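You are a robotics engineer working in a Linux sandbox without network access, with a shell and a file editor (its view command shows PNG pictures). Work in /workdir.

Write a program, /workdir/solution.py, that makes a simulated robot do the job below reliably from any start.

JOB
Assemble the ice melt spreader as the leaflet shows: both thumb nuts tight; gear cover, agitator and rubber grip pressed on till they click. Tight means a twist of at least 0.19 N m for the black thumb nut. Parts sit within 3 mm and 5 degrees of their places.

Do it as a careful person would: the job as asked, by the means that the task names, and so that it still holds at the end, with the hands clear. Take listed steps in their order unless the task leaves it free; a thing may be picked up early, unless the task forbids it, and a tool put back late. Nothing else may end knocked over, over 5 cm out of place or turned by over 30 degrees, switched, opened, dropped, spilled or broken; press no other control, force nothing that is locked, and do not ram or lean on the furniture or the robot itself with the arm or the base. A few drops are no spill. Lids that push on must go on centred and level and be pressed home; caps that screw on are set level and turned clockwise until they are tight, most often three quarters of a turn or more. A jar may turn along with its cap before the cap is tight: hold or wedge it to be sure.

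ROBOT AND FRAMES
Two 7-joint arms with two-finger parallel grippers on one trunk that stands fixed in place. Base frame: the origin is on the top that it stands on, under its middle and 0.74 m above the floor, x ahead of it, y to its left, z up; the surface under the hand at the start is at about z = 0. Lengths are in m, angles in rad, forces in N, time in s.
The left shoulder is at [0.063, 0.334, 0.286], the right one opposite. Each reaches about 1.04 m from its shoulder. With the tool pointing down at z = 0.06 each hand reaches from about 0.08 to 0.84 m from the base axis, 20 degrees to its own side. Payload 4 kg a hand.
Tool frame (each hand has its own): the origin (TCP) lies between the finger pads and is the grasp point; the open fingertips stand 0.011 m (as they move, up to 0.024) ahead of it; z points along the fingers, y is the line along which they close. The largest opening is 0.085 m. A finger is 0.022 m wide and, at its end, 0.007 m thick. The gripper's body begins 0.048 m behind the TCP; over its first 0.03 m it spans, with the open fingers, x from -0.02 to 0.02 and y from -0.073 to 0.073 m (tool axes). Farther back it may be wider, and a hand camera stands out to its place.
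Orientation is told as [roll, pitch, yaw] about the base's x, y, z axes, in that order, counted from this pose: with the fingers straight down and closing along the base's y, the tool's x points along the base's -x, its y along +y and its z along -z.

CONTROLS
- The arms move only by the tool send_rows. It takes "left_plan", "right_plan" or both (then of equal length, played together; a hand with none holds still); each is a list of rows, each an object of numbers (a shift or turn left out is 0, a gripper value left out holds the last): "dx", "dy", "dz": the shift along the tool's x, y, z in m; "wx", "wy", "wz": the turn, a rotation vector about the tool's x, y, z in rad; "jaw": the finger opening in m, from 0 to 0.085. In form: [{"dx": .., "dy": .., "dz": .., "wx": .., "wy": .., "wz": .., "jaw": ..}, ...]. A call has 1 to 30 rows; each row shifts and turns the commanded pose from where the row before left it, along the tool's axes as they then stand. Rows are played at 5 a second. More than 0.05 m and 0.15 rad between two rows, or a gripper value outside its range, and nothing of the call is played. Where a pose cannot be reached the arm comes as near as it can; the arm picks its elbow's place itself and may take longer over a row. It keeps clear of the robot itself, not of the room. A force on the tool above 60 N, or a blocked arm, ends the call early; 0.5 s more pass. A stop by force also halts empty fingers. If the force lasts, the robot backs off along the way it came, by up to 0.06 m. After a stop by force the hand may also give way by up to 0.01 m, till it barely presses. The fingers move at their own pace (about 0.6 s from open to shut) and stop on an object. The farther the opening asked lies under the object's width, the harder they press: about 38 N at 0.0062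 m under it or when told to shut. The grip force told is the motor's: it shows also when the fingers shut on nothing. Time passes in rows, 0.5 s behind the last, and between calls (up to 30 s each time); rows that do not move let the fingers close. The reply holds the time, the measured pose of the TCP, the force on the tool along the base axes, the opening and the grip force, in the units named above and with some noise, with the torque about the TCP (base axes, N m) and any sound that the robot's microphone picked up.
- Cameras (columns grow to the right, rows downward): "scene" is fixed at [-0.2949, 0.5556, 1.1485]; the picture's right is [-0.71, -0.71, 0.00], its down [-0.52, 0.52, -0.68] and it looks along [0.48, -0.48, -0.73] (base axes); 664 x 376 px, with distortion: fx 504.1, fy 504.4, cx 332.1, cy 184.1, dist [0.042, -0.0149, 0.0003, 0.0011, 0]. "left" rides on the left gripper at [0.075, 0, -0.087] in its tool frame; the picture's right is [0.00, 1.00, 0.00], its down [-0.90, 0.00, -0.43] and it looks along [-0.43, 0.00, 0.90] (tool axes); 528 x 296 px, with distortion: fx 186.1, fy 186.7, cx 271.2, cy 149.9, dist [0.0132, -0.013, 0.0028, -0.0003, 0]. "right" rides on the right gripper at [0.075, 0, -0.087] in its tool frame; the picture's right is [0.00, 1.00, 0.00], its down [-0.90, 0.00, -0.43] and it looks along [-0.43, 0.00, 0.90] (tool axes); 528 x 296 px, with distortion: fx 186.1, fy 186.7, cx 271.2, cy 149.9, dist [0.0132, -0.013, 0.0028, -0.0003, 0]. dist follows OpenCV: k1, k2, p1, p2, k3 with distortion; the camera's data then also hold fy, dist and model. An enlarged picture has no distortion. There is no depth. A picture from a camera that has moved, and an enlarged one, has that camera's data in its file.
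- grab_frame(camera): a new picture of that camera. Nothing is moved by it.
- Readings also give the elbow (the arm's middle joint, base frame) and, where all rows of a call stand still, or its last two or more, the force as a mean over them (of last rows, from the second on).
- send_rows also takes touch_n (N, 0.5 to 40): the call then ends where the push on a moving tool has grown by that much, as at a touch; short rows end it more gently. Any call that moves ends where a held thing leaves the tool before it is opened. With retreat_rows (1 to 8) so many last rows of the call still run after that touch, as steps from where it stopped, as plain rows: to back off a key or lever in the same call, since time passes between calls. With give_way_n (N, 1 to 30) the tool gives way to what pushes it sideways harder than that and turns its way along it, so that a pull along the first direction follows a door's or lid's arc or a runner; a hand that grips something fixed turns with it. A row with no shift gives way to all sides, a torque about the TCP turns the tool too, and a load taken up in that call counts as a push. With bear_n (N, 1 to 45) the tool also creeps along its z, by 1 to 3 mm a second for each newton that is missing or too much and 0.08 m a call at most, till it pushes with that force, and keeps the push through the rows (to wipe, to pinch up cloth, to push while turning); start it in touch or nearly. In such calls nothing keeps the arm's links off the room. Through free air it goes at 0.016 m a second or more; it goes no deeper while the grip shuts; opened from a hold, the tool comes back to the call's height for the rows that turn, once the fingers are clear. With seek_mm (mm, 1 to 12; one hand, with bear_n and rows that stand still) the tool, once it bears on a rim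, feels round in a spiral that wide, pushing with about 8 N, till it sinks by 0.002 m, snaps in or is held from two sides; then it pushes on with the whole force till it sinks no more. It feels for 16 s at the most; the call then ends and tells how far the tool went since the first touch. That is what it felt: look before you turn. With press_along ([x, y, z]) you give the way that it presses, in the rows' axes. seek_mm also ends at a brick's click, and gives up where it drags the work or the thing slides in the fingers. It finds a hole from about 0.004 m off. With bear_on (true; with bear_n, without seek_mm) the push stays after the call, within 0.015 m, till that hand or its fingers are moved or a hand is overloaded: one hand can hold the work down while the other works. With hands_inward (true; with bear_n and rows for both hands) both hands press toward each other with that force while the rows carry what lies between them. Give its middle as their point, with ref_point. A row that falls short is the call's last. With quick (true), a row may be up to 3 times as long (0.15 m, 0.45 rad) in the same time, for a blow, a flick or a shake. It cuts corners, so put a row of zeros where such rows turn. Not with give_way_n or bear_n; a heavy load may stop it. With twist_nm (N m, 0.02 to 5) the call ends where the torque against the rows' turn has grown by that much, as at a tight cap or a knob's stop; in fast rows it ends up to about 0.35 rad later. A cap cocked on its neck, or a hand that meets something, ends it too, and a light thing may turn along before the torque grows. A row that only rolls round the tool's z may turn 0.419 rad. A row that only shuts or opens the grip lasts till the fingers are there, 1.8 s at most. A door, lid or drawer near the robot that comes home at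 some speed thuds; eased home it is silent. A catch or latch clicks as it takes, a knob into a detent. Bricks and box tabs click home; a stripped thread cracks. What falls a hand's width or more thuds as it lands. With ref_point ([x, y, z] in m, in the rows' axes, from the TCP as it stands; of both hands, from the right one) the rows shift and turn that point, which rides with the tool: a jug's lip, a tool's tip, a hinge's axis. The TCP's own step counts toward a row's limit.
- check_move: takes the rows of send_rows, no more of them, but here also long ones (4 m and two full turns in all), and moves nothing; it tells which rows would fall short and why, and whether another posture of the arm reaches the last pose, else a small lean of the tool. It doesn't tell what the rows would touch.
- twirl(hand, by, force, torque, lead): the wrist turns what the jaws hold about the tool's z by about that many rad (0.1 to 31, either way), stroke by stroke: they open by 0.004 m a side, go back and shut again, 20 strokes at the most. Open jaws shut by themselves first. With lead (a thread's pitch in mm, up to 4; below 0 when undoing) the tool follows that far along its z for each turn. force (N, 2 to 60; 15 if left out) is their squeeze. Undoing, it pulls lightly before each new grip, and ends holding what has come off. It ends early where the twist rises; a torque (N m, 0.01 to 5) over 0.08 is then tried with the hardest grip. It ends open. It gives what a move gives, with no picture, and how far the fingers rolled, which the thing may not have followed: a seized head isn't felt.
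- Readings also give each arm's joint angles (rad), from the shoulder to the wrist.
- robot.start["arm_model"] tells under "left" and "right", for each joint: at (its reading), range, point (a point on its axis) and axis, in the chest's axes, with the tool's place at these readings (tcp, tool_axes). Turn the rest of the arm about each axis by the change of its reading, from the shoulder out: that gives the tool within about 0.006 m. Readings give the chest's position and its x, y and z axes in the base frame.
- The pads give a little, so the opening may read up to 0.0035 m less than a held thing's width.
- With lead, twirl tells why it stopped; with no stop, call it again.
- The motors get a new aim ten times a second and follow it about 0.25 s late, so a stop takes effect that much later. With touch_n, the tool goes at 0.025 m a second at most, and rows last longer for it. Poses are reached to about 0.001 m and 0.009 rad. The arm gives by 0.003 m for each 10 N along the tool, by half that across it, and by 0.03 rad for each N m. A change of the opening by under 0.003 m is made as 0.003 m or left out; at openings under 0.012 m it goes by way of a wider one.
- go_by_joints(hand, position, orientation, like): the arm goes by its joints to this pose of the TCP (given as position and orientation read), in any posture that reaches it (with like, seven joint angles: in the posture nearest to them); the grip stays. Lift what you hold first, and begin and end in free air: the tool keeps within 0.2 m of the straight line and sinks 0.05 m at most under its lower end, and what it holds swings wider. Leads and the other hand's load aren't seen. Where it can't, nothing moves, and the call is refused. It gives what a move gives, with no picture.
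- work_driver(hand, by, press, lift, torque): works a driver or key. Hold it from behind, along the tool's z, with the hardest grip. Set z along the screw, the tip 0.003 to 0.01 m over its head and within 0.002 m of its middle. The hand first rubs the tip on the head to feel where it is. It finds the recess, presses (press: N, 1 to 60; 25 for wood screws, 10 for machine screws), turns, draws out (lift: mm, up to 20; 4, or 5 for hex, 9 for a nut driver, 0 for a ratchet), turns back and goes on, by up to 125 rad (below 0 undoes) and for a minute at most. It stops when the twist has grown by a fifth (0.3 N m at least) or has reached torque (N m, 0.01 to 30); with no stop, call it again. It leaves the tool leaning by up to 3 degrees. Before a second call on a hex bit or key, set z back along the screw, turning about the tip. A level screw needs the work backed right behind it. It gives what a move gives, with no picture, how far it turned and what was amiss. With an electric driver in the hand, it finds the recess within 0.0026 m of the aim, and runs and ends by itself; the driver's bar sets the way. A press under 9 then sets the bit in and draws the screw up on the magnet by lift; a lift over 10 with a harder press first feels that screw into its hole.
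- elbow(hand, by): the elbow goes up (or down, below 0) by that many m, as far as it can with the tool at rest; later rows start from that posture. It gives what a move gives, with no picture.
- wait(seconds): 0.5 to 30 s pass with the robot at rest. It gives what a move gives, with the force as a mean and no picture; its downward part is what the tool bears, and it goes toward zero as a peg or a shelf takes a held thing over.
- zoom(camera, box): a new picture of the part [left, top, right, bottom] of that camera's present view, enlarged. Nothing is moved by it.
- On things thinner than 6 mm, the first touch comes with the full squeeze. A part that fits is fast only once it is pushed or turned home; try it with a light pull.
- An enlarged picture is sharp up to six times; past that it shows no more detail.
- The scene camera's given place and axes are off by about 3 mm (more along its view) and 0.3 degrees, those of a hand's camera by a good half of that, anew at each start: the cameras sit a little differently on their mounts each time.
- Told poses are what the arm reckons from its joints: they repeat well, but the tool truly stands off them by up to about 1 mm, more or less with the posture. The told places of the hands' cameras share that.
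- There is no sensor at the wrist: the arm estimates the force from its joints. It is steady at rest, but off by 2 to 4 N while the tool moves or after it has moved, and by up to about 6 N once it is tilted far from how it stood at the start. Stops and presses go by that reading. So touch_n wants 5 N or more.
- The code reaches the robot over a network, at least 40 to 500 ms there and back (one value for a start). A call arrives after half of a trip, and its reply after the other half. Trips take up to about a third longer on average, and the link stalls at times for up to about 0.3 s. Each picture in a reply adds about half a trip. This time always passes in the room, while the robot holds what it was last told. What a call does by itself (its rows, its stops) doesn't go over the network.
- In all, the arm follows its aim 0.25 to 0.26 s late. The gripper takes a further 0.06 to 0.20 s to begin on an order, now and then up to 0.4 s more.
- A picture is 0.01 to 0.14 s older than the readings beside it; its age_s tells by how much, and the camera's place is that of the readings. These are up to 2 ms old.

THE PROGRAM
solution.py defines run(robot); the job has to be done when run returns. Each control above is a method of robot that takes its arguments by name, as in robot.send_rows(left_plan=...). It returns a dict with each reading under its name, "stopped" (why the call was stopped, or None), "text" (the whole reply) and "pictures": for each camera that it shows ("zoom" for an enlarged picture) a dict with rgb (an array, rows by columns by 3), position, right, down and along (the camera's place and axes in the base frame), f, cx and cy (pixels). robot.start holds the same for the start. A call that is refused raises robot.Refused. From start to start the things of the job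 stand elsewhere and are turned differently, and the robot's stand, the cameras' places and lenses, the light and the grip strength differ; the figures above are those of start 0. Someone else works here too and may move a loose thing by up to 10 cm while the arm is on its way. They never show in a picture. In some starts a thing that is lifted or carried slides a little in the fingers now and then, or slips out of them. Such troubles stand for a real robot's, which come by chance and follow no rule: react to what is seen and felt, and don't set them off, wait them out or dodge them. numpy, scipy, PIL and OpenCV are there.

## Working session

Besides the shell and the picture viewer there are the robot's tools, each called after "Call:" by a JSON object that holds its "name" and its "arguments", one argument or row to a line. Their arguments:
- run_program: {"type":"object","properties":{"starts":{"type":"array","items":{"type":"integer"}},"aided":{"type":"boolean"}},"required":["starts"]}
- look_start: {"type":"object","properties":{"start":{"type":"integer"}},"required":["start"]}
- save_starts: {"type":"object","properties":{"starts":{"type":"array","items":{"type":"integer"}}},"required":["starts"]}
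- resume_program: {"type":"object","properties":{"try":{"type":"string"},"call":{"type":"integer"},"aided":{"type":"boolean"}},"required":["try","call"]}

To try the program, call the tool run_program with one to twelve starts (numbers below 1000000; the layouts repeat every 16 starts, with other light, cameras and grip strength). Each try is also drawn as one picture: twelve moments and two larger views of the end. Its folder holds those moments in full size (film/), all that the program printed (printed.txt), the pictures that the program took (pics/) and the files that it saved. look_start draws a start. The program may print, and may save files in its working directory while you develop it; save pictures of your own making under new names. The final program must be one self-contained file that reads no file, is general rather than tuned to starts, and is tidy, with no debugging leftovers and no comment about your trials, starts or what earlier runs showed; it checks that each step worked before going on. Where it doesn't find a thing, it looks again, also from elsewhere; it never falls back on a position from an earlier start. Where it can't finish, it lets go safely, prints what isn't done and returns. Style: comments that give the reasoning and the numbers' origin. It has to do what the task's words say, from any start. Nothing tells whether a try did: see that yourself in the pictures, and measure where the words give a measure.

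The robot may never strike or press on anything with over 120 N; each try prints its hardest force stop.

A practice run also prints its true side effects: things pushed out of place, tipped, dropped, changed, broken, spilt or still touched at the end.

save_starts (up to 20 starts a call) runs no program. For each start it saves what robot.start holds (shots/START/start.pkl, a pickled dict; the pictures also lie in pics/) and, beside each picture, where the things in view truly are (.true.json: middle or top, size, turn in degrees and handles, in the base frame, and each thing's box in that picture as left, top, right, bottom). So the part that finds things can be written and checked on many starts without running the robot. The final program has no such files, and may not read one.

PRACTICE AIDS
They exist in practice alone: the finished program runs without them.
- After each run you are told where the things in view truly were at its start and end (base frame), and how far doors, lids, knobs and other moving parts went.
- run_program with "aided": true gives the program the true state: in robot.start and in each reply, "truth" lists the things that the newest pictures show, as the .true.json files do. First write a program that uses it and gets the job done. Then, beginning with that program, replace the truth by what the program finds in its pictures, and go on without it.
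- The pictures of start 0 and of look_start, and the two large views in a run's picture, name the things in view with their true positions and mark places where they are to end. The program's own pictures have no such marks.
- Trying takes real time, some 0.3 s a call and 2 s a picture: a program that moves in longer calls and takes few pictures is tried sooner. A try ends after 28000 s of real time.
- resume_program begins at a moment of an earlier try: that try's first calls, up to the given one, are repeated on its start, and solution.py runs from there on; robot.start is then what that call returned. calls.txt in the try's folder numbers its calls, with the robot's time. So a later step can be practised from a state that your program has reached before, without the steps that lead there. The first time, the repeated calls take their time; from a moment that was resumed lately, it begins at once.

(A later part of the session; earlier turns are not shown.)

```bash
cd /workdir && cat src/f_table.py src/g_search.py
```

```text
# ---------------------------------------------------------------- how each part is taken

PAD = 11 * MM       # half the width of a finger


class Grasp(collections.namedtuple('Grasp', 'pose width cost fits')):
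    """The tool's pose in the part's frame, the width between the fingers, how poor a choice it is,
    and whether the part can be put in with it or only carried."""

    @property
    def opening(self):
        return min(self.width + 18 * MM, WIDE)


def pinch(tilt, width, tips):
    """The tool's pose on a vertical hub at the origin, leaning by tilt degrees about the line along
    which the fingers close, with their lowest corner at the height tips (mm)."""
    T = turn(y=tilt * DEG) @ DOWN
    tip, side = fingertip(width), -np.sign(T[2, 0])
    contact, corner = apply(T, [(side * PAD * abs(np.sin(tilt * DEG)), 0, tip - 5 * MM), (side * PAD, 0, tip)])
    return shift(-contact[0], 0, tips * MM - corner[2]) @ T


def crosswise(tilt, side, width, depth, along, corner=0):
    """The tool's pose across a part that lies with its x axis down. The fingers lean by tilt degrees
    toward the part's -z end and reach depth mm below its axis; their ends lie at z = along mm, or with
    corner = -1 the corner nearer that end does."""
    T = turn(y=(90 + tilt) * DEG) @ turn(z=np.pi * (side < 0))
    ends = apply(T, [(side * PAD, 0, fingertip(width)), (-side * PAD, 0, fingertip(width))])
    at = ends[0] if corner else (ends[:, 0].max(), 0, ends[ends[:, 0].argmax(), 2] if abs(tilt) > 20 else ends[:, 2].mean())
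    return shift(*(np.array([depth, 0, along]) * MM - at)) @ T


class Loose(Thing):
    """A thing that stands loose on the table. It has this colour, and it looks the same again after a
    turn by period degrees (0: after any turn)."""

    # How far a fit may move it from the guess: it stands level, on a table known to a millimetre.
    freedom = (3 * MM, 3 * MM, 0.7 * MM, 0.004, 0.004, 0.1)

    def __init__(self, name, shape, colour, period):
        super().__init__(name, shape)
        self.colour, self.period, self.lost = colour, period * DEG, True
        self.mark = self.outline        # the points that enclose what has its colour

    def lose(self, T=None):
        """It has to be looked for anew. Its last pose, or T, tells where to begin."""
        self.lost, self.pose = True, self.pose if T is None else T

    def rests(self):
        """The ways in which it may lie on the table, as poses at the origin."""
        return [np.eye(4)]

    def spins(self, rest):
        """Headings to try for it, so close that none of its points moves by over 8 mm between two."""
        period = self.period if lean(rest) < 0.1 else 2 * np.pi
        return np.linspace(0, period, 1 + int(period / min(8 * MM / self.radius, 15 * DEG)), endpoint=False)

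    def fit_frame(self, T):
        return shift(*self.centre(T))


class Body(Loose):
    pushed = False

    def grasps(self):
        """It can be pushed over the table by the gearbox's flat sides."""
        return [Grasp(shift(x * MM) @ turn(z=yaw) @ pinch(tilt, 68 * MM, 38), 68 * MM, abs(tilt) / 15 + abs(x) / 20, False)
                for x in (-6, 0, 6) for yaw in (0, np.pi) for tilt in (0, 12, -12, 24, -24)]


class Part(Loose):
    """A part that stands on the table and is taken from above by a round hub.

    seat is its pose in the body's frame. width is the hub's, tips the fingertips' height on the part,
    and guides the heights above its seat at which it meets a shaft, post or rim (all in millimetres)."""

    stands = True
    tilts = (0, 15, -15, 30, -30, 45, -45)

    def __init__(self, name, shape, colour, period, seat, width, tips, guides, clicks=False, on_spindle=False):
        super().__init__(name, shape, colour, period)
        self.seat, self.clicks, self.on_spindle = seat, clicks, on_spindle
        self.width, self.tips, self.guides = width * MM, tips, np.array(guides) * MM
        self.fitted = None      # its pose in the body's frame once it is in

    def grasps(self):
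        return [Grasp(turn(z=yaw) @ pinch(tilt, self.width, self.tips), self.width, abs(tilt) / 15, True)
                for tilt in self.tilts for yaw in np.arange(24) * 15 * DEG]

    def seats(self):
        """The poses in the body's frame that all count as its seat."""
        return [self.seat @ turn(z=a) for a in np.arange(0, 2 * np.pi - 1e-6, self.period or 15 * DEG)]

    def lying(self, T):
        """Its pose when it rests on the bare table, at the place and heading of T."""
        return upright(*T[:2, 3], heading(T))

    def squeezed(self, direction, width):
        """Its shape between fingers that close along this direction and stand so far apart."""
        return self.shape


class Cover(Part):
    """Its boss twists in the fingers at the first touch, and the skirt fits within a degree only. So it
    is taken across its flat sides, by a hand that leans out of the spindle's way."""

    def grasps(self):
        sides = [Grasp(shift(x * MM) @ turn(z=yaw) @ pinch(tilt, 68 * MM, 9), 68 * MM, abs(x - 5) / 15 + abs(tilt) / 40, True)
                 for x in (-9, -3, 3, 9, 15, 21) for yaw in (0, np.pi) for tilt in (12, -12, 20, -20, 28, -28, 36, -36)]
        return sides + [grasp._replace(cost=grasp.cost + 5) for grasp in super().grasps()]


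class Nut(Part):
    def grasps(self):
        """The wrist can turn it only if the fingers stand along its axis."""
        return [grasp._replace(fits=grasp.cost == 0) for grasp in super().grasps()]


class Hopper(Part):
    """It is wider than the jaws open, so they pinch the wall of its rim."""

    def grasps(self):
        return [Grasp(turn(z=yaw) @ shift(y=side * 60.5 * MM) @ pinch(tilt, self.width, self.tips), self.width, abs(tilt) / 15, True)
                for tilt in self.tilts[:5] for side in (-1, 1) for yaw in np.arange(24) * 15 * DEG]


class Crank(Part):
    """It is taken by the flat sides of its arm: anywhere else the hand would meet the body's posts."""

    freedom = (3 * MM, 3 * MM, 1.5 * MM, 0.05, 0.05, 0.1)
    stands = False

    def __init__(self, *arguments):
        super().__init__(*arguments)
        self.mark = self.outline[self.outline[:, 2] > 68 * MM]      # only its knob is red

    def rests(self):
        return [self.lying(turn(y=90 * DEG)), shift(z=50 * MM) @ turn(y=90 * DEG)]

    def lying(self, T):
        """Out of its rest it lies on its gear and its knob, and its axle rises by 21 degrees."""
        return upright(*T[:2, 3], np.arctan2(T[1, 2], T[0, 2]), 18.5 * MM) @ turn(y=69 * DEG)

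    def grasps(self):
        # With side 1 the camera looks down on the gear. The pad's corner stays 3 mm off the fork.
        found = [Grasp(crosswise(tilt, side, self.width, 14, 58.5, -1), self.width, abs(tilt - 20) / 15 + 1.5 * (side < 0), True)
                 for tilt in (0, 10, 20, 30, 40) for side in (1, -1)]
        # Just to move it, the round sleeve on its axle allows the hand to lean any way.
        return found + [Grasp(turn(z=roll * DEG) @ crosswise(tilt, side, self.width, 10, 37), self.width,
                              1 + abs(tilt - 20) / 20 + abs(roll) / 20, False)
                        for tilt in (-25, -10, 5, 20, 35, 50) for side in (1, -1) for roll in (0, -18, 18, -35, 35)]


class Grip(Part):
    """It lies on its side (its x axis down) and has to stand, so the tool leans halfway at both ends."""

    freedom = (3 * MM, 3 * MM, 0.7 * MM, 0.01, 0.01, 0.1)
    stands = False

    def rests(self):
        return [self.lying(turn(y=90 * DEG))]

    def lying(self, T):
        return upright(*T[:2, 3], np.arctan2(T[1, 2], T[0, 2]), 14.5 * MM) @ turn(y=90 * DEG)

    def squeezed(self, direction, width):
        """The hollow rubber goes oval over its whole length."""
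        return Group([(self.shape, pose(np.eye(3) - (1 - width / (29.4 * MM)) * np.outer(direction, direction)))])

    def grasps(self):
        return [Grasp(turn(z=roll * DEG) @ crosswise(tilt, side, self.width, 5.5 if roll else 11.5, along), self.width,
                      abs(tilt - 45) / 20 + (60 - along) / 30 + abs(roll) / 15 + 0.5 * (side < 0), tilt > 20 and along > 40)
                for tilt in (45, 35, 55, 25, 10, -10, -30) for along in (60, 45, 28) for side in (1, -1)
                for roll in (0, -15, 15)]


def part_list():
    """The parts in the leaflet's order."""

    def at(z, xy=(0, 0)):
        return shift(xy[0] * MM, xy[1] * MM, z * MM)

    return [
        Part('gear spindle', spindle_shape(), 'plain', 30, at(25.2), 8, 92, [9.8]),
        Crank('gear crank', crank_shape(), 'red', 360, at(50, (15.25, 0)) @ turn(y=90 * DEG), 14.5, 0, [8]),
        Cover('gear cover', cover_shape(), 'plain', 360, at(50), 22, 27.8, [68.5, 6], clicks=True, on_spindle=True),
        Part('spinner disc', spinner_shape(), 'orange', 90, at(86), 20, 12.5, [56.5], on_spindle=True),
        Part('hopper deck', deck_shape(), 'plain', 180, at(110), 57, 6.5, [32, 12], on_spindle=True),
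        *[Nut('black thumb nut', nut_shape(), 'plain', 0, at(114, stud), 25, 3, [8]) for stud in STUDS],
        Part('flow disc', flow_disc_shape(), 'yellow', 180, at(114), 16.6, 8, [28], on_spindle=True),
        Part('agitator', agitator_shape(), 'red', 180, at(133), 16.8, 9, [9], clicks=True, on_spindle=True),
        Grip('rubber grip', grip_shape(), 'plain', 0, at(28, GRIP_POST), 28, 0, [83], clicks=True),
        Hopper('hopper', hopper_shape(), 'blue', 0, at(114), 3, 65, [13]),
        Part('lump sieve', sieve_shape(), 'mesh', 30, at(172), 16, 9, [22]),
    ]


# ---------------------------------------------------------------- finding things on the table

# Colours as log(red / green), log(blue / green) and log(green), each less the table's own value, which
# takes out a camera's cast and gain. Black, grey and white count as one, since shading mixes them up.
COLOURS = {'table': [(0, 0, 0.1), (0, 0, -0.5)], 'wood': [(0.13, -0.09, -0.25)], 'blue': [(-0.42, 0.6, -0.9)],
           'yellow': [(0.17, -0.75, -0.1)], 'orange': [(0.52, -0.26, -0.3)], 'red': [(0.8, 0, -0.9)],
           'plain': [(-0.02, 0.08, -1.2), (-0.05, 0.16, -0.5), (-0.03, 0.14, 0.1)]}


def colour_masks(view, table):
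    """For each colour the pixels that have it. table holds points that mostly show the bare top."""
    logs = np.log(view.rgb.astype(np.float32) + 8)
    tint = logs[..., [0, 2, 1]] - logs[..., [1, 1, 1]] * (1, 1, 0)
    x, y = np.round(view.project(table[view.clear(table)])).astype(int).T
    tint -= np.median(tint[y, x], axis=0) if len(x) else 0
    distances = [np.min([np.linalg.norm((tint - sample) * (1, 1, 0.2), axis=2) for sample in samples], axis=0)
                 for samples in COLOURS.values()]
    nearest = np.argmin(distances, axis=0)
    masks = {name: np.uint8(nearest == i) for i, name in enumerate(COLOURS)}
    # Where blue blends into the table's beige, the pixels look grey.
    masks['plain'][cv2.dilate(masks['blue'], np.ones((5, 5))) > 0] = 0
    # The sieve's ribs are too thin to show a colour, but they are darker than the gaps between them.
    masks['mesh'] = np.uint8(cv2.morphologyEx(logs[..., 1], cv2.MORPH_BLACKHAT, np.ones((9, 9))) > 0.3)
    return masks


def hull(pixels):
    return cv2.convexHull(np.float32(pixels))


def centroid(outline):
    moments = cv2.moments(outline)
    return np.array([moments['m10'], moments['m01']]) / max(moments['m00'], 1e-6)


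def patches(mask):
    """The convex outlines of a mask's patches; small gaps are closed, as those between a sieve's ribs."""
    count, labels, stats, _ = cv2.connectedComponentsWithStats(cv2.morphologyEx(mask, cv2.MORPH_CLOSE, np.ones((3, 3))))
    corners = np.array([(0.5, 0), (-0.5, 0), (0, 0.5), (0, -0.5)])[:, None]
    return [hull(np.vstack(np.argwhere(labels == i)[:, ::-1] + corners)) for i in range(1, count) if stats[i, 4] > 12]


def placings(view, patch, thing, mark):
    """Poses in which the thing's mark would cover this patch, with the shares of overlap, the best first."""
    found, area = [], cv2.contourArea(patch)
    for rest in thing.rests():
        for angle in thing.spins(rest):
            T = turn(z=angle) @ rest
            middle = apply(T, mark).mean(0)
            spot = view.on_level(centroid(patch), middle[2])[0]
            T = shift(*spot - middle) @ T
            outline = hull(view.project(apply(T, mark)))
            if not 0.25 < area / cv2.contourArea(outline) < 4:
                break
            T = shift(*spot - view.on_level(centroid(outline), middle[2])[0]) @ T
            outline = outline + np.float32(centroid(patch) - centroid(outline))
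            common = cv2.intersectConvexConvex(outline, patch)[0]
            found.append((common / (area + cv2.contourArea(outline) - common), T))
    found.sort(key=FIRST, reverse=True)
    # A small mark tells nothing of the heading, so all poses that do nearly as well are kept.
    return [entry for entry in found if entry[0] > max(0.4, found[0][0] - (0.12 if mark is thing.outline else 1))]


class Table:
    """The two hands, and the things that they have found."""

    def __init__(self, robot):
        self.robot, self.room = robot, Room()
        self.hands = [Hand(robot, name, self.room) for name in ('left', 'right')]
        self.hands[0].other, self.hands[1].other = self.hands[::-1]
        self.body, self.parts = Body('spreader body', body_shape(), 'blue', 360), part_list()
        self.holder, self.rest = Loose('spindle holder', holder_shape(), 'wood', 90), Loose('crank rest', rest_shape(), 'wood', 360)
        self.leaflet, self.trunk = Thing('spreader leaflet', leaflet_shape(), 20 * MM), Thing('trunk', trunk_shape(), 10 * MM)
        self.trunk.pose = np.eye(4)
        self.room.things += [self.body, *self.parts, self.holder, self.rest, self.leaflet, self.trunk]

    def mounted(self):
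        return [part for part in self.parts if part.fitted is not None]

    def assembly(self, without=None):
        return Group([(self.body.shape, np.eye(4))] + [(p.shape, p.fitted) for p in self.mounted() if p is not without])

    def set_body(self, T):
        self.body.pose = T
        for part in self.mounted():
            part.pose = T @ part.fitted

    def known(self):
        return [thing for thing in self.room.things if thing.pose is not None and not getattr(thing, 'lost', False)]

    def around(self, thing, point):
        """The other things that may hide what lies at this point."""
        return [(other.shape, other.pose) for other in self.known()
                if other is not thing and norm(other.centre() - point) < other.radius + 0.15]

    def top(self, grow=0.0):
        """Points on the table's top, which is 1.3 m wide and 0.86 m deep, before and beside the leaflet."""
        points = [(x, y, 0) for x in np.arange(-0.68 - grow, 0.05 + grow, 0.03) for y in np.arange(-0.6 - grow, 0.61 + grow, 0.03)]
        return apply(self.leaflet.pose, [p for p in points if p[0] < -0.1 or abs(p[1]) > 0.23])

    def find_leaflet(self):
        """The leaflet is the one tall thing on the table and stands at its far edge, before the wall."""
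        shape = self.leaflet.shape
        face = np.array([(-95 + 143 * s, y, 3 + 261 * s) for s in np.linspace(0.05, 0.95, 12) for y in range(-195, 196, 26)]) * MM
        guesses = [turn(z=angle * DEG) @ shift(x, y) for angle in range(-72, 73, 4)
                   for x in np.arange(0.3, 0.9, 0.125) for y in np.arange(-0.5, 0.51, 0.125)]
        for attempt in range(3):
            views = [hand.look() for hand in self.hands] + [View(self.robot.grab_frame(camera='scene')['pictures']['scene'])]
            found = []
            for _, T in sweep(views, shape, guesses, grid(0.09, 0.015), 0.015, keep=15):
                spins = [spun(T, angle * DEG, T[:3, 3]) for angle in range(-2, 3)]
                score, T = sweep(views, shape, spins, grid(0.016, 0.004), 0.004)[0]
                # Planks and table edges also make long lines, but only print has edges in all directions.
                busy = [0.0]
                for view in views:
                    x, y = np.round(view.project(apply(T, face)[view.clear(apply(T, face))])).astype(int).T
                    busy += list(view.slopes(0.015 / view.pixel(T[:3, 3]))[:, y, x].min(0))
                found.append((score * min(1, np.percentile(busy, 30) / 0.035), T))
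            score, T = max(found, key=FIRST)
            say(f'leaflet {score:.2f}', against(self.leaflet, T))  # DEV
            if score > 0.36 - 0.03 * attempt:
                self.leaflet.pose, self.room.wall = T, T @ shift(0.12)
                return
            # Up and toward its own shoulder a hand meets nothing, and it sees more of the table.
            for hand in self.hands:
                hand.move(shift(*0.06 * (unit((hand.arm.shoulder - hand.tool[:3, 3]) * (1, 1, 0)) + UP)) @ hand.aim)
        raise Trouble('the leaflet is not to be seen')

    def missing(self):
        """The things that are to be looked for, the largest first: they may hold or mimic smaller ones."""
        return sorted([thing for thing in self.room.things if getattr(thing, 'lost', False)], key=lambda thing: -thing.radius)

    def confirm(self, hand, thing, guesses):
        """Tries the guesses on an enlarged picture, and takes the thing as found if one of them fits."""
        shape = self.assembly() if thing is self.body else thing.shape
        others = self.around(thing, thing.centre(guesses[0]))
        if hand.camera(hand.tool, hand.width).clear(apply(guesses[0], thing.outline), others).mean() < 0.5:
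            return
        views = [hand.look(np.vstack([apply(T, thing.outline) for T in guesses]), 10 * MM)]
        found = sweep(views, shape, guesses, grid(12 * MM, 2 * MM), 2 * MM, others, 5)
        share, T = best_fit(views, shape, [T for _, T in found], thing.freedom, thing.fit_frame, others, 4 * MM)
        # The fit may have caught on edges next to the right ones, so its surroundings are tried too.
        if 0.4 < share < 0.85:
            spins = np.arange(-6, 7) * 1.5 * MM / thing.radius
            share, T = locate(views, shape, T, thing.freedom, thing.fit_frame, 9 * MM, spins, others)
        note('find ' + thing.name, share, T, T, views, shape, others)  # DEV
        (say if share > 0.55 else log)(f'  {thing.name.split()[-1]} {share:.2f}', against(thing, T))  # DEV
        if share > 0.65:
            thing.pose, thing.lost = T, False
            if thing is self.body:
                self.set_body(T)

    def scan(self, hand):
        """Looks for the missing things where the hand's camera shows patches of their colours."""
        if not hand.calibrated and not hand.held:
            hand.calibrate()
        view = hand.look()
        note('scan', 0, np.eye(4), np.eye(4), [view], Shape(), [])  # DEV
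        seen = {colour: patches(mask) for colour, mask in colour_masks(view, self.top()).items() if colour != 'table'}
        spindle, top = self.parts[0], hull(self.top()[:, :2])
        for thing in self.missing():
            taken = [hull(view.project(apply(other.pose, other.outline))) for other in self.known()
                     if (other is not self.rest or thing.colour != 'red') and view.clear(other.centre()[None])[0]]
            free = [patch for patch in seen[thing.colour]
                    if all(cv2.pointPolygonTest(outline, centroid(patch), False) < 0 for outline in taken)]
            options = []
            for found in filter(None, (placings(view, patch, thing, thing.mark) for patch in free)):
                spot = apply(found[0][1], thing.mark).mean(0)
                if cv2.pointPolygonTest(top, spot[:2], True) > -0.1 and norm(spot - view.eye) < 0.7 \
                        and view.clear(spot[None], [(self.leaflet.shape, self.leaflet.pose)])[0]:
                    options.append((found[0][0], [T for _, T in found]))
            for _, guesses in sorted(options, key=FIRST, reverse=True)[:3]:
                if thing.lost:
                    self.confirm(hand, thing, guesses)
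        # The spindle's steel mirrors the table, so it is looked for in its holder.
        if spindle.lost and not self.holder.lost and view.clear(self.holder.centre()[None])[0]:
            self.confirm(hand, spindle, [self.holder.pose @ upright(0, 0, angle * DEG, 5 * MM) for angle in range(0, 30, 5)])

    def covered(self, hand, T, points):
        """Which points the hand's camera would see well, with the tool at T."""
        camera = hand.camera(T, hand.width, hand.load())
        near = np.linalg.norm((points - camera.eye)[:, :2], axis=1) < 0.8 * camera.eye[2]
        return near & camera.inside(camera.project(points), 25) & camera.clear(points)

    def search(self, wanted, near):
        """Looks from place to place till the wanted things are found, first around the point near."""
        points = self.top()
        interest = 1 / (1 + (np.linalg.norm(points - near, axis=1) / (0.15 if len(wanted) < 3 else 0.6)) ** 2)
        for hand in self.hands:
            seen = self.covered(hand, hand.tool, points)
            if interest[seen].sum() > 0.05 * interest.sum() and hand.tool[2, 3] > 0.2 and any(thing.lost for thing in wanted):
                self.scan(hand)
                interest[seen] *= 0.25
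        places = []
        for hand, spot, yaw in itertools.product(self.hands, grid(0.6, 0.12) + (0.39, 0, 0.3), np.arange(4) * np.pi / 2):
            T = shift(*spot) @ turn(z=yaw) @ DOWN
            q = hand.arm.solve(T, 0.3) if any(thing.lost for thing in wanted) else None
            if q is not None and hand.clearance(q, hand.width, load=hand.held and (hand.held, hand.hold)) > 0.04:
                places.append((hand, T, q, self.covered(hand, T, points)))
        for _ in range(10):
            if not places or not any(thing.lost for thing in wanted):
                break
            # A hand that holds a part is left at rest if the other one can do as well.
            worth = [interest[seen].sum() / (4 + norm(q - hand.q) + strain(hand, q) + 6 * bool(hand.held)) for hand, _, q, seen in places]
            hand, T, _, seen = places.pop(int(np.argmax(worth)))
            try:
                hand.travel(T)
            except Trouble:
                continue
            log('lookout', hand.name, f1(T[:3, 3], n=0), f'{heading(T @ DOWN) / DEG:.0f}')  # DEV
            self.scan(hand)
            interest[seen] *= 0.25

    def find(self, things):
        """Makes sure that these things are found. If one stays missing, another may have been taken for it."""
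        for thing, doubt in itertools.product(things, (False, True)):
            if thing.lost:
                near = apply(self.leaflet.pose, (-0.35, 0, 0)) if thing.pose is None else thing.centre()
                for other in self.parts if doubt else []:
                    other.lost |= other.fitted is None and all(hand.held is not other for hand in self.hands)
                # The spindle is found by its holder, and the crank's rest may have been moved along with it.
                self.holder.lost |= thing is self.parts[0]
                self.rest.lost |= thing is self.parts[1]
                self.search([thing], near * (1, 1, 0))
            if thing.lost and doubt:
                raise Trouble(f'the {thing.name} is not to be found')
```

```bash
cd /workdir && cat src/h_plan.py; cat dev/hooks.py
```

```text
# ---------------------------------------------------------------- choosing hands and grasps

HOVER = 0.09        # the hand's height over a grasp when it takes its first close look
EASY, AWKWARD = 2.5, 3.5        # costs of a plan; a hand that leans by 30 degrees costs 2


class Planner(Table):
    """Finds the ways in which the parts can be moved without the hands touching anything else."""

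    def __init__(self, robot):
        super().__init__(robot)
        self.passages = {}
        self.mishaps = collections.Counter()        # by hand and part; a hand that has failed costs more

    def over_seat(self, part, seat):
        """How far above its seat a part hangs clear of all that stands under it."""
        own, below = apply(seat, part.outline), self.assembly(part).outline()
        near = cdist(below[:, :2], own[:, :2]).min(1) < 20 * MM
        return max(below[near, 2].max() - own[:, 2].min(), part.guides[0]) + 12 * MM

    def passage(self, hand, T, height, jaw, skip):
        """A cost for going down to the tool pose T from this height above it; infinite without room."""
        key = (hand, skip, round(height, 3), (np.round(T, 4) + 0.0).tobytes())
        if key not in self.passages:
            q = hand.arm.solve(T, 0.2)
            room = -1 if q is None else hand.line_clearance([raised(T, height), T], jaw, [skip])
            self.passages[key] = np.inf if room < 0 else strain(hand, q) + max(0.0, 1 - room / 0.008)
        return self.passages[key]

    def take_cost(self, hand, part, T, grasp):
        return self.passage(hand, T @ grasp.pose, HOVER, grasp.opening, part)

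    def best_seat(self, hand, part, grasp):
        """Of the part's equal seats, the one that the hand reaches best with this grasp, and its cost."""
        height = self.over_seat(part, part.seat) + 5 * MM
        return min(((self.passage(hand, self.body.pose @ seat @ grasp.pose, height, grasp.width + 6 * MM, part), seat)
                    for seat in part.seats()), key=FIRST)

    def can_twirl(self, hand, nut):
        """Whether the hand's camera has room to swing all round while the nut is screwed down."""
        over = self.body.pose @ nut.seat @ pinch(0, nut.width, nut.tips)
        postures = [hand.arm.solve(over @ turn(z=angle * DEG)) for angle in range(0, 360, 20)]
        return all(q is None or hand.clearance(q, 0.04, [nut], avoid=hand.other.shoulder) > 0 for q in postures)

    def plan(self, part, T, limit=np.inf):
        """The cost, the hand and the grasp with which the part goes best to its seat, from the pose T if given."""
        best = (limit, None, None)
        hands = [hand for hand in self.hands if not isinstance(part, Nut) or self.can_twirl(hand, part)]
        for grasp, hand in itertools.product(sorted(part.grasps(), key=lambda grasp: grasp.cost), hands):
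            cost = grasp.cost + self.mishaps[hand, part]
            if cost < best[0] and grasp.fits:
                cost += 0 if T is None else 0.5 * self.take_cost(hand, part, T, grasp)
                if cost < best[0]:
                    best = min(best, (cost + self.best_seat(hand, part, grasp)[0], hand, grasp), key=FIRST)
        return best

    def free_spots(self, part):
        """Empty places on the table between the things on it, first those that both hands reach well."""
        known = [thing for thing in self.room.things if thing.pose is not None]
        table = hull([thing.centre()[:2] for thing in known] + [point[:2] for point in self.top(-0.1)])
        spots = []
        for x, y, _ in grid(0.36, 0.04) + (0.4, 0, 0):
            others = [thing for thing in known if thing is not part]
            room = min(thing.shape.distance(apply(inv(thing.pose), [(x, y, 0.01), (x, y, 0.1)])).min() for thing in others)
            if room > part.radius + 0.012 and cv2.pointPolygonTest(table, (x, y), False) > 0:
                spots.append((np.hypot(x - 0.4, y) - 3 * min(room - part.radius, 0.05), np.array([x, y, 0])))
        return [spot for _, spot in sorted(spots, key=FIRST)]

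    def put_downs(self, part, takes):
        """For each free spot, the ways (cost, hand, grasp, pose) to put the part down there after these takes."""
        lying = part.lying(part.pose)
        for spot in self.free_spots(part)[:25] if takes else []:
            options = []
            for angle in np.arange(12) * 30 * DEG:
                T = shift(*spot) @ turn(z=angle) @ shift(*-part.centre(lying) * (1, 1, 0)) @ lying
                options.append((*min(((c + self.take_cost(h, part, T, g), h, g) for c, h, g in takes), key=FIRST), T))
            yield sorted([option for option in options if option[0] < np.inf], key=FIRST)

    def detour(self, part, limit):
        """A hand, a grasp and a place to put the part down, from where it goes in at a cost below limit."""
        takes = [(grasp.cost + self.mishaps[hand, part] + self.take_cost(hand, part, part.pose, grasp), hand, grasp)
                 for grasp in part.grasps() for hand in self.hands]
        for options in self.put_downs(part, sorted([take for take in takes if take[0] < np.inf], key=FIRST)[:6]):
            for _, hand, grasp, T in options[:12 if part.period or not part.stands else 1]:
                if self.plan(part, T, limit)[1]:
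                    return hand, grasp, T
        return None

    def hardest(self, T, limit):
        """The highest cost of putting any part in, if the bare body stood at T."""
        home, poses, worst = self.body.pose, [part.pose for part in self.parts], 0
        self.body.pose = T
        self.passages.clear()
        for part in self.parts:
            worst = max(worst, self.plan(part, None, limit)[0]) if worst < limit else worst
            part.fitted, part.pose = part.seat, T @ part.seat
        for part, before in zip(self.parts, poses):
            part.fitted, part.pose = None, before
        self.body.pose = home
        self.passages.clear()
        return worst

    def better_stand(self):
        """A hand, a grasp and a pose to push the bare body to, if it stands so close to an arm that a
        part is awkward to put in. The smallest push that helps is taken."""
        body, others = self.body, [thing for thing in self.known() if thing is not self.body]
        cost = self.hardest(body.pose, 9)
        if cost < AWKWARD:
            return None
        takes = [(grasp.cost + self.passage(hand, body.pose @ grasp.pose, HOVER, grasp.opening, None), hand, grasp)
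                 for grasp in body.grasps() for hand in self.hands]
        pushes = itertools.product(grid(45 * MM, 15 * MM), np.array([0, -25, 25, -50, 50]) * DEG)
        best = None
        for offset, angle in sorted(pushes, key=lambda push: norm(push[0]) + 0.03 * abs(push[1])):
            T = shift(*offset) @ spun(body.pose, angle, body.centre())
            swept = np.vstack([apply(between(body.pose, T, share), body.outline) for share in (0.3, 0.6, 1)])
            if cost > EASY and min(thing.shape.distance(apply(inv(thing.pose), swept)).min() for thing in others) > 10 * MM:
                effort, hand, grasp = min(((c + self.take_cost(h, body, T, g), h, g) for c, h, g in takes), key=FIRST)
                found = self.hardest(T, cost - 0.5) if effort < np.inf else cost
                if found < cost - 0.5:
                    cost, best = found, (hand, grasp, T)
        say('stand', cost, best and (best[0].name, f1((best[2] - body.pose)[:2, 3]), wrap(heading(best[2]) - heading(body.pose)) / DEG))  # DEV
        return best


import pickle, os, time, traceback
LOG = open('log.txt', 'w')
STATE = dict(calls=0, pics=0, truth={}, notes=0)
def say(*a):
    print(*a, file=LOG, flush=True)
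def log(*a):
    print(*a, file=LOG, flush=True)
def f1(v, k=1/MM, n=1):
    return ' '.join(('%.' + str(n) + 'f') % (x * k) for x in np.ravel(v))
def trace(hand, control, arguments, reply):
    STATE['calls'] += 1; snapshot()
    if (control in ('zoom', 'grab_frame') or control == 'wait' and arguments['seconds'] == 0.5) and len(reply.get('heard', '')) == 0: return
    if control in ('zoom', 'grab_frame'): return print(f"  [{STATE['calls']}] picture heard {reply['heard']}", file=LOG, flush=True)
    opts = {k: (np.round(v, 2).tolist() if isinstance(v, list) else v) for k, v in arguments.items() if not k.endswith('_plan') and k not in ('position', 'orientation', 'like', 'hand')}
    extra = {k: v for k, v in reply.items() if not k.startswith(('left_', 'right_', 'chest', 'left joints', 'right joints', 'stopped')) and k not in ('t', 'text', 'pictures', 'truth', 'stopped')}
    print(f"  [{STATE['calls']}] t{reply['t']:.0f} {hand.name[0]} {control} {opts or ''} p {f1(hand.tool[:3,3])} F {f1(hand.force,1,0)} Tz {reply[hand.name+'_torque'][2]:.2f} w {hand.width/MM:.1f} {str(reply['stopped'] or '').split('; the commanded')[0].replace('the force on the tool changed by as much as was asked', 'TOUCH')} {extra or ''}", file=LOG, flush=True)
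def keep(view, picture):
    STATE['pics'] += 1
    view.number = STATE['pics']
def note(label, share, T, before, views, shape, others, point=(0, 0, 0), axes=np.eye(4)):
    STATE['notes'] += 1
    d = (apply(T, point) - apply(before, point)) @ axes[:3, :3]; r = rotvec(T @ inv(before)) @ axes[:3, :3]
    print(f"n{STATE['notes']} {label} s{share:.2f} d {f1(d)} r {f1(r, 1/DEG)}", file=LOG, flush=True)
    vs = [dict(rgb=cv2.imencode('.png', v.rgb)[1], pose=v.pose, f=v.f, centre=v.centre, screens=[(pack(s), t) for s, t in v.screens]) for v in views]
    pickle.dump(dict(label=label, T=T, before=before, views=vs, shape=pack(shape), others=[(pack(s), t) for s, t in others], axes=axes), open(f"n{STATE['notes']}.pkl", 'wb'))
def pack(s):
    if isinstance(s, Group): return [(pack(m), T) for m, T, _ in s.members]
    return {k: v for k, v in s.__dict__.items() if 'tags' not in k}
def truth_pose(t):
    x, y, z = t['centre']; yaw = t['yaw'] * DEG; n = t['name']
    if n == 'spreader body': return upright(x, y, yaw) @ shift(.026)
    if n == 'gear cover': return upright(x, y, yaw) @ shift(-.0075)
    if n == 'gear spindle': return upright(x, y, yaw, .005)
    if n == 'rubber grip': return upright(x, y, yaw, .0145) @ turn(y=90 * DEG) @ shift(0, 0, -.045)
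    if n == 'gear crank': return upright(x, y, yaw, z) @ turn(y=(90 - t['tilt']) * DEG) @ shift(-.0115, 0, -.046)
    if n == 'spreader leaflet': return upright(x, y, yaw + 90 * DEG)
    return upright(x, y, yaw)
def seed(bench, truth):
    truth = list(truth)
    for thing in bench.room.things:
        for t in truth:
            if t['name'] == thing.name and thing.pose is None:
                thing.pose = truth_pose(t); thing.lost = False; truth.remove(t); break
    L = bench.leaflet.pose
    if L is not None:
        bench.room.wall = L @ shift(.12)
def load_truth(robot):
    """the layouts repeat, so the saved starts tell where things are"""
    import json, glob
    n = int(STATE.get('layout', -1))
    if 'truth' in robot.start: STATE['truth0'] = list(robot.start['truth'])
    else: return
    body = [t for t in STATE['truth0'] if t['name'] == 'spreader leaflet'][0]
    for f in glob.glob('/workdir/shots/*/pics/*.true.json'):
        ts = json.load(open(f))['things']
        if any(t['name'] == body['name'] and t['centre'] == body['centre'] for t in ts): STATE['truth0'] += ts
def against(thing, T):
    """error against the start truth, if there is any"""
    ts = [t for t in STATE.get('truth0', []) if t['name'] == thing.name]
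    if not ts: return f1(thing.centre(T), n=0) + ' yaw %.0f' % (heading(T) / DEG)
    G = min(map(truth_pose, ts), key=lambda G: norm(thing.centre(G) - thing.centre(T)))
    r = rotvec(T @ inv(G)); p = getattr(thing, 'period', 2 * np.pi)
    a = wrap(r[2], p) if p else (np.arccos(np.clip(T[:3, 2] @ G[:3, 2], -1, 1)))
    return 'err ' + f1(thing.centre(T) - thing.centre(G), n=0) + ' yaw %.0f' % (a / DEG)
def stuck(h, wanted):
    load = h.held and (h.held, h.hold)
    say('STUCK start %.1f goal %.1f' % tuple(h.clearance(q, h.width, load=load) / MM for q in (h.q, wanted[0])), 'spots', len(h.other.retreats([q for q in wanted if q is not None])), f1(h.q, 1, 2), '|', f1(wanted[0], 1, 2), '|', f1(h.other.q, 1, 2))
def snapshot():
    b = STATE.get('bench')
    if b is None: return
    if 'states' not in STATE:
        STATE['states'] = open('states.pkl', 'wb'); pickle.dump({k: v for k, v in b.robot.start.items()}, STATE['states'])
    s = dict(call=STATE['calls'], wall=b.room.wall, things=[(t.pose, getattr(t, 'fitted', None), t.margin) for t in b.room.things],
             hands=[(h.mount, h.held and b.parts.index(h.held), h.hold) for h in b.hands])
    pickle.dump(s, STATE['states']); STATE['states'].flush()
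class Shim:
    def __init__(self, robot, start): self._r, self.start = robot, start
    def __getattr__(self, k): return getattr(self._r, k)
def restore(robot, run, call):
    f = open(f'/workdir/runs/{run}/states.pkl', 'rb'); start = pickle.load(f); last = None
    while True:
        try: s = pickle.load(f)
        except EOFError: break
        last = s
        if s['call'] > call: break
    b = Bench(Shim(robot, start)); b.room.wall = last['wall']
    for t, (T, fitted, margin) in zip(b.room.things, last['things']):
        t.pose, t.margin, t.lost = T, margin, T is None
        if isinstance(t, Part): t.fitted = fitted
    r = robot.wait(seconds=0.5)
    for h, (mount, held, hold) in zip(b.hands, last['hands']):
        h.note(r); h.calibrated = True; h.mount, h.held, h.hold, h.aim, h.jaw = mount, None if held is None else b.parts[held], hold, h.tool, h.width
    STATE['calls'] = call + 1; STATE['bench'] = b
    return b
def aim_camera(hand, point, azimuth, elevation, distance, roll=0.0):
    """tool pose whose camera looks at point"""
    d = -np.array([np.cos(azimuth) * np.cos(elevation), np.sin(azimuth) * np.cos(elevation), np.sin(elevation)])
    out = []
    for up in (1, -1):
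        x = unit(np.cross(d, UP)) * up; y = np.cross(d, x)
        C = pose(np.c_[x, y, d], np.array(point) - d * distance) @ turn(x=roll)
        out.append(C @ inv(hand.mount))
    return out
def side_views(b, hand, point, azimuths, elevation, distance, border, shape, T, label='side'):
    views = []
    for a in azimuths:
        for G in [G for r in (0, 0.3, -0.3) for G in aim_camera(hand, point, a * DEG, elevation * DEG, distance, r)]:
            q = hand.arm.solve(G, 0.15)
            if q is None or hand.clearance(q, hand.width) < 0.015: continue
            try: hand.travel(G)
            except Trouble as e: continue
            views.append(hand.look(point, border)); break
    note(label, 0, T, T, views, shape, ())
    say(label, len(views), 'views')
def brief(r):
    return {k: v for k, v in r.items() if not k.startswith(('left_', 'right_', 'chest')) and k not in ('text', 'pictures', 'truth')}
```

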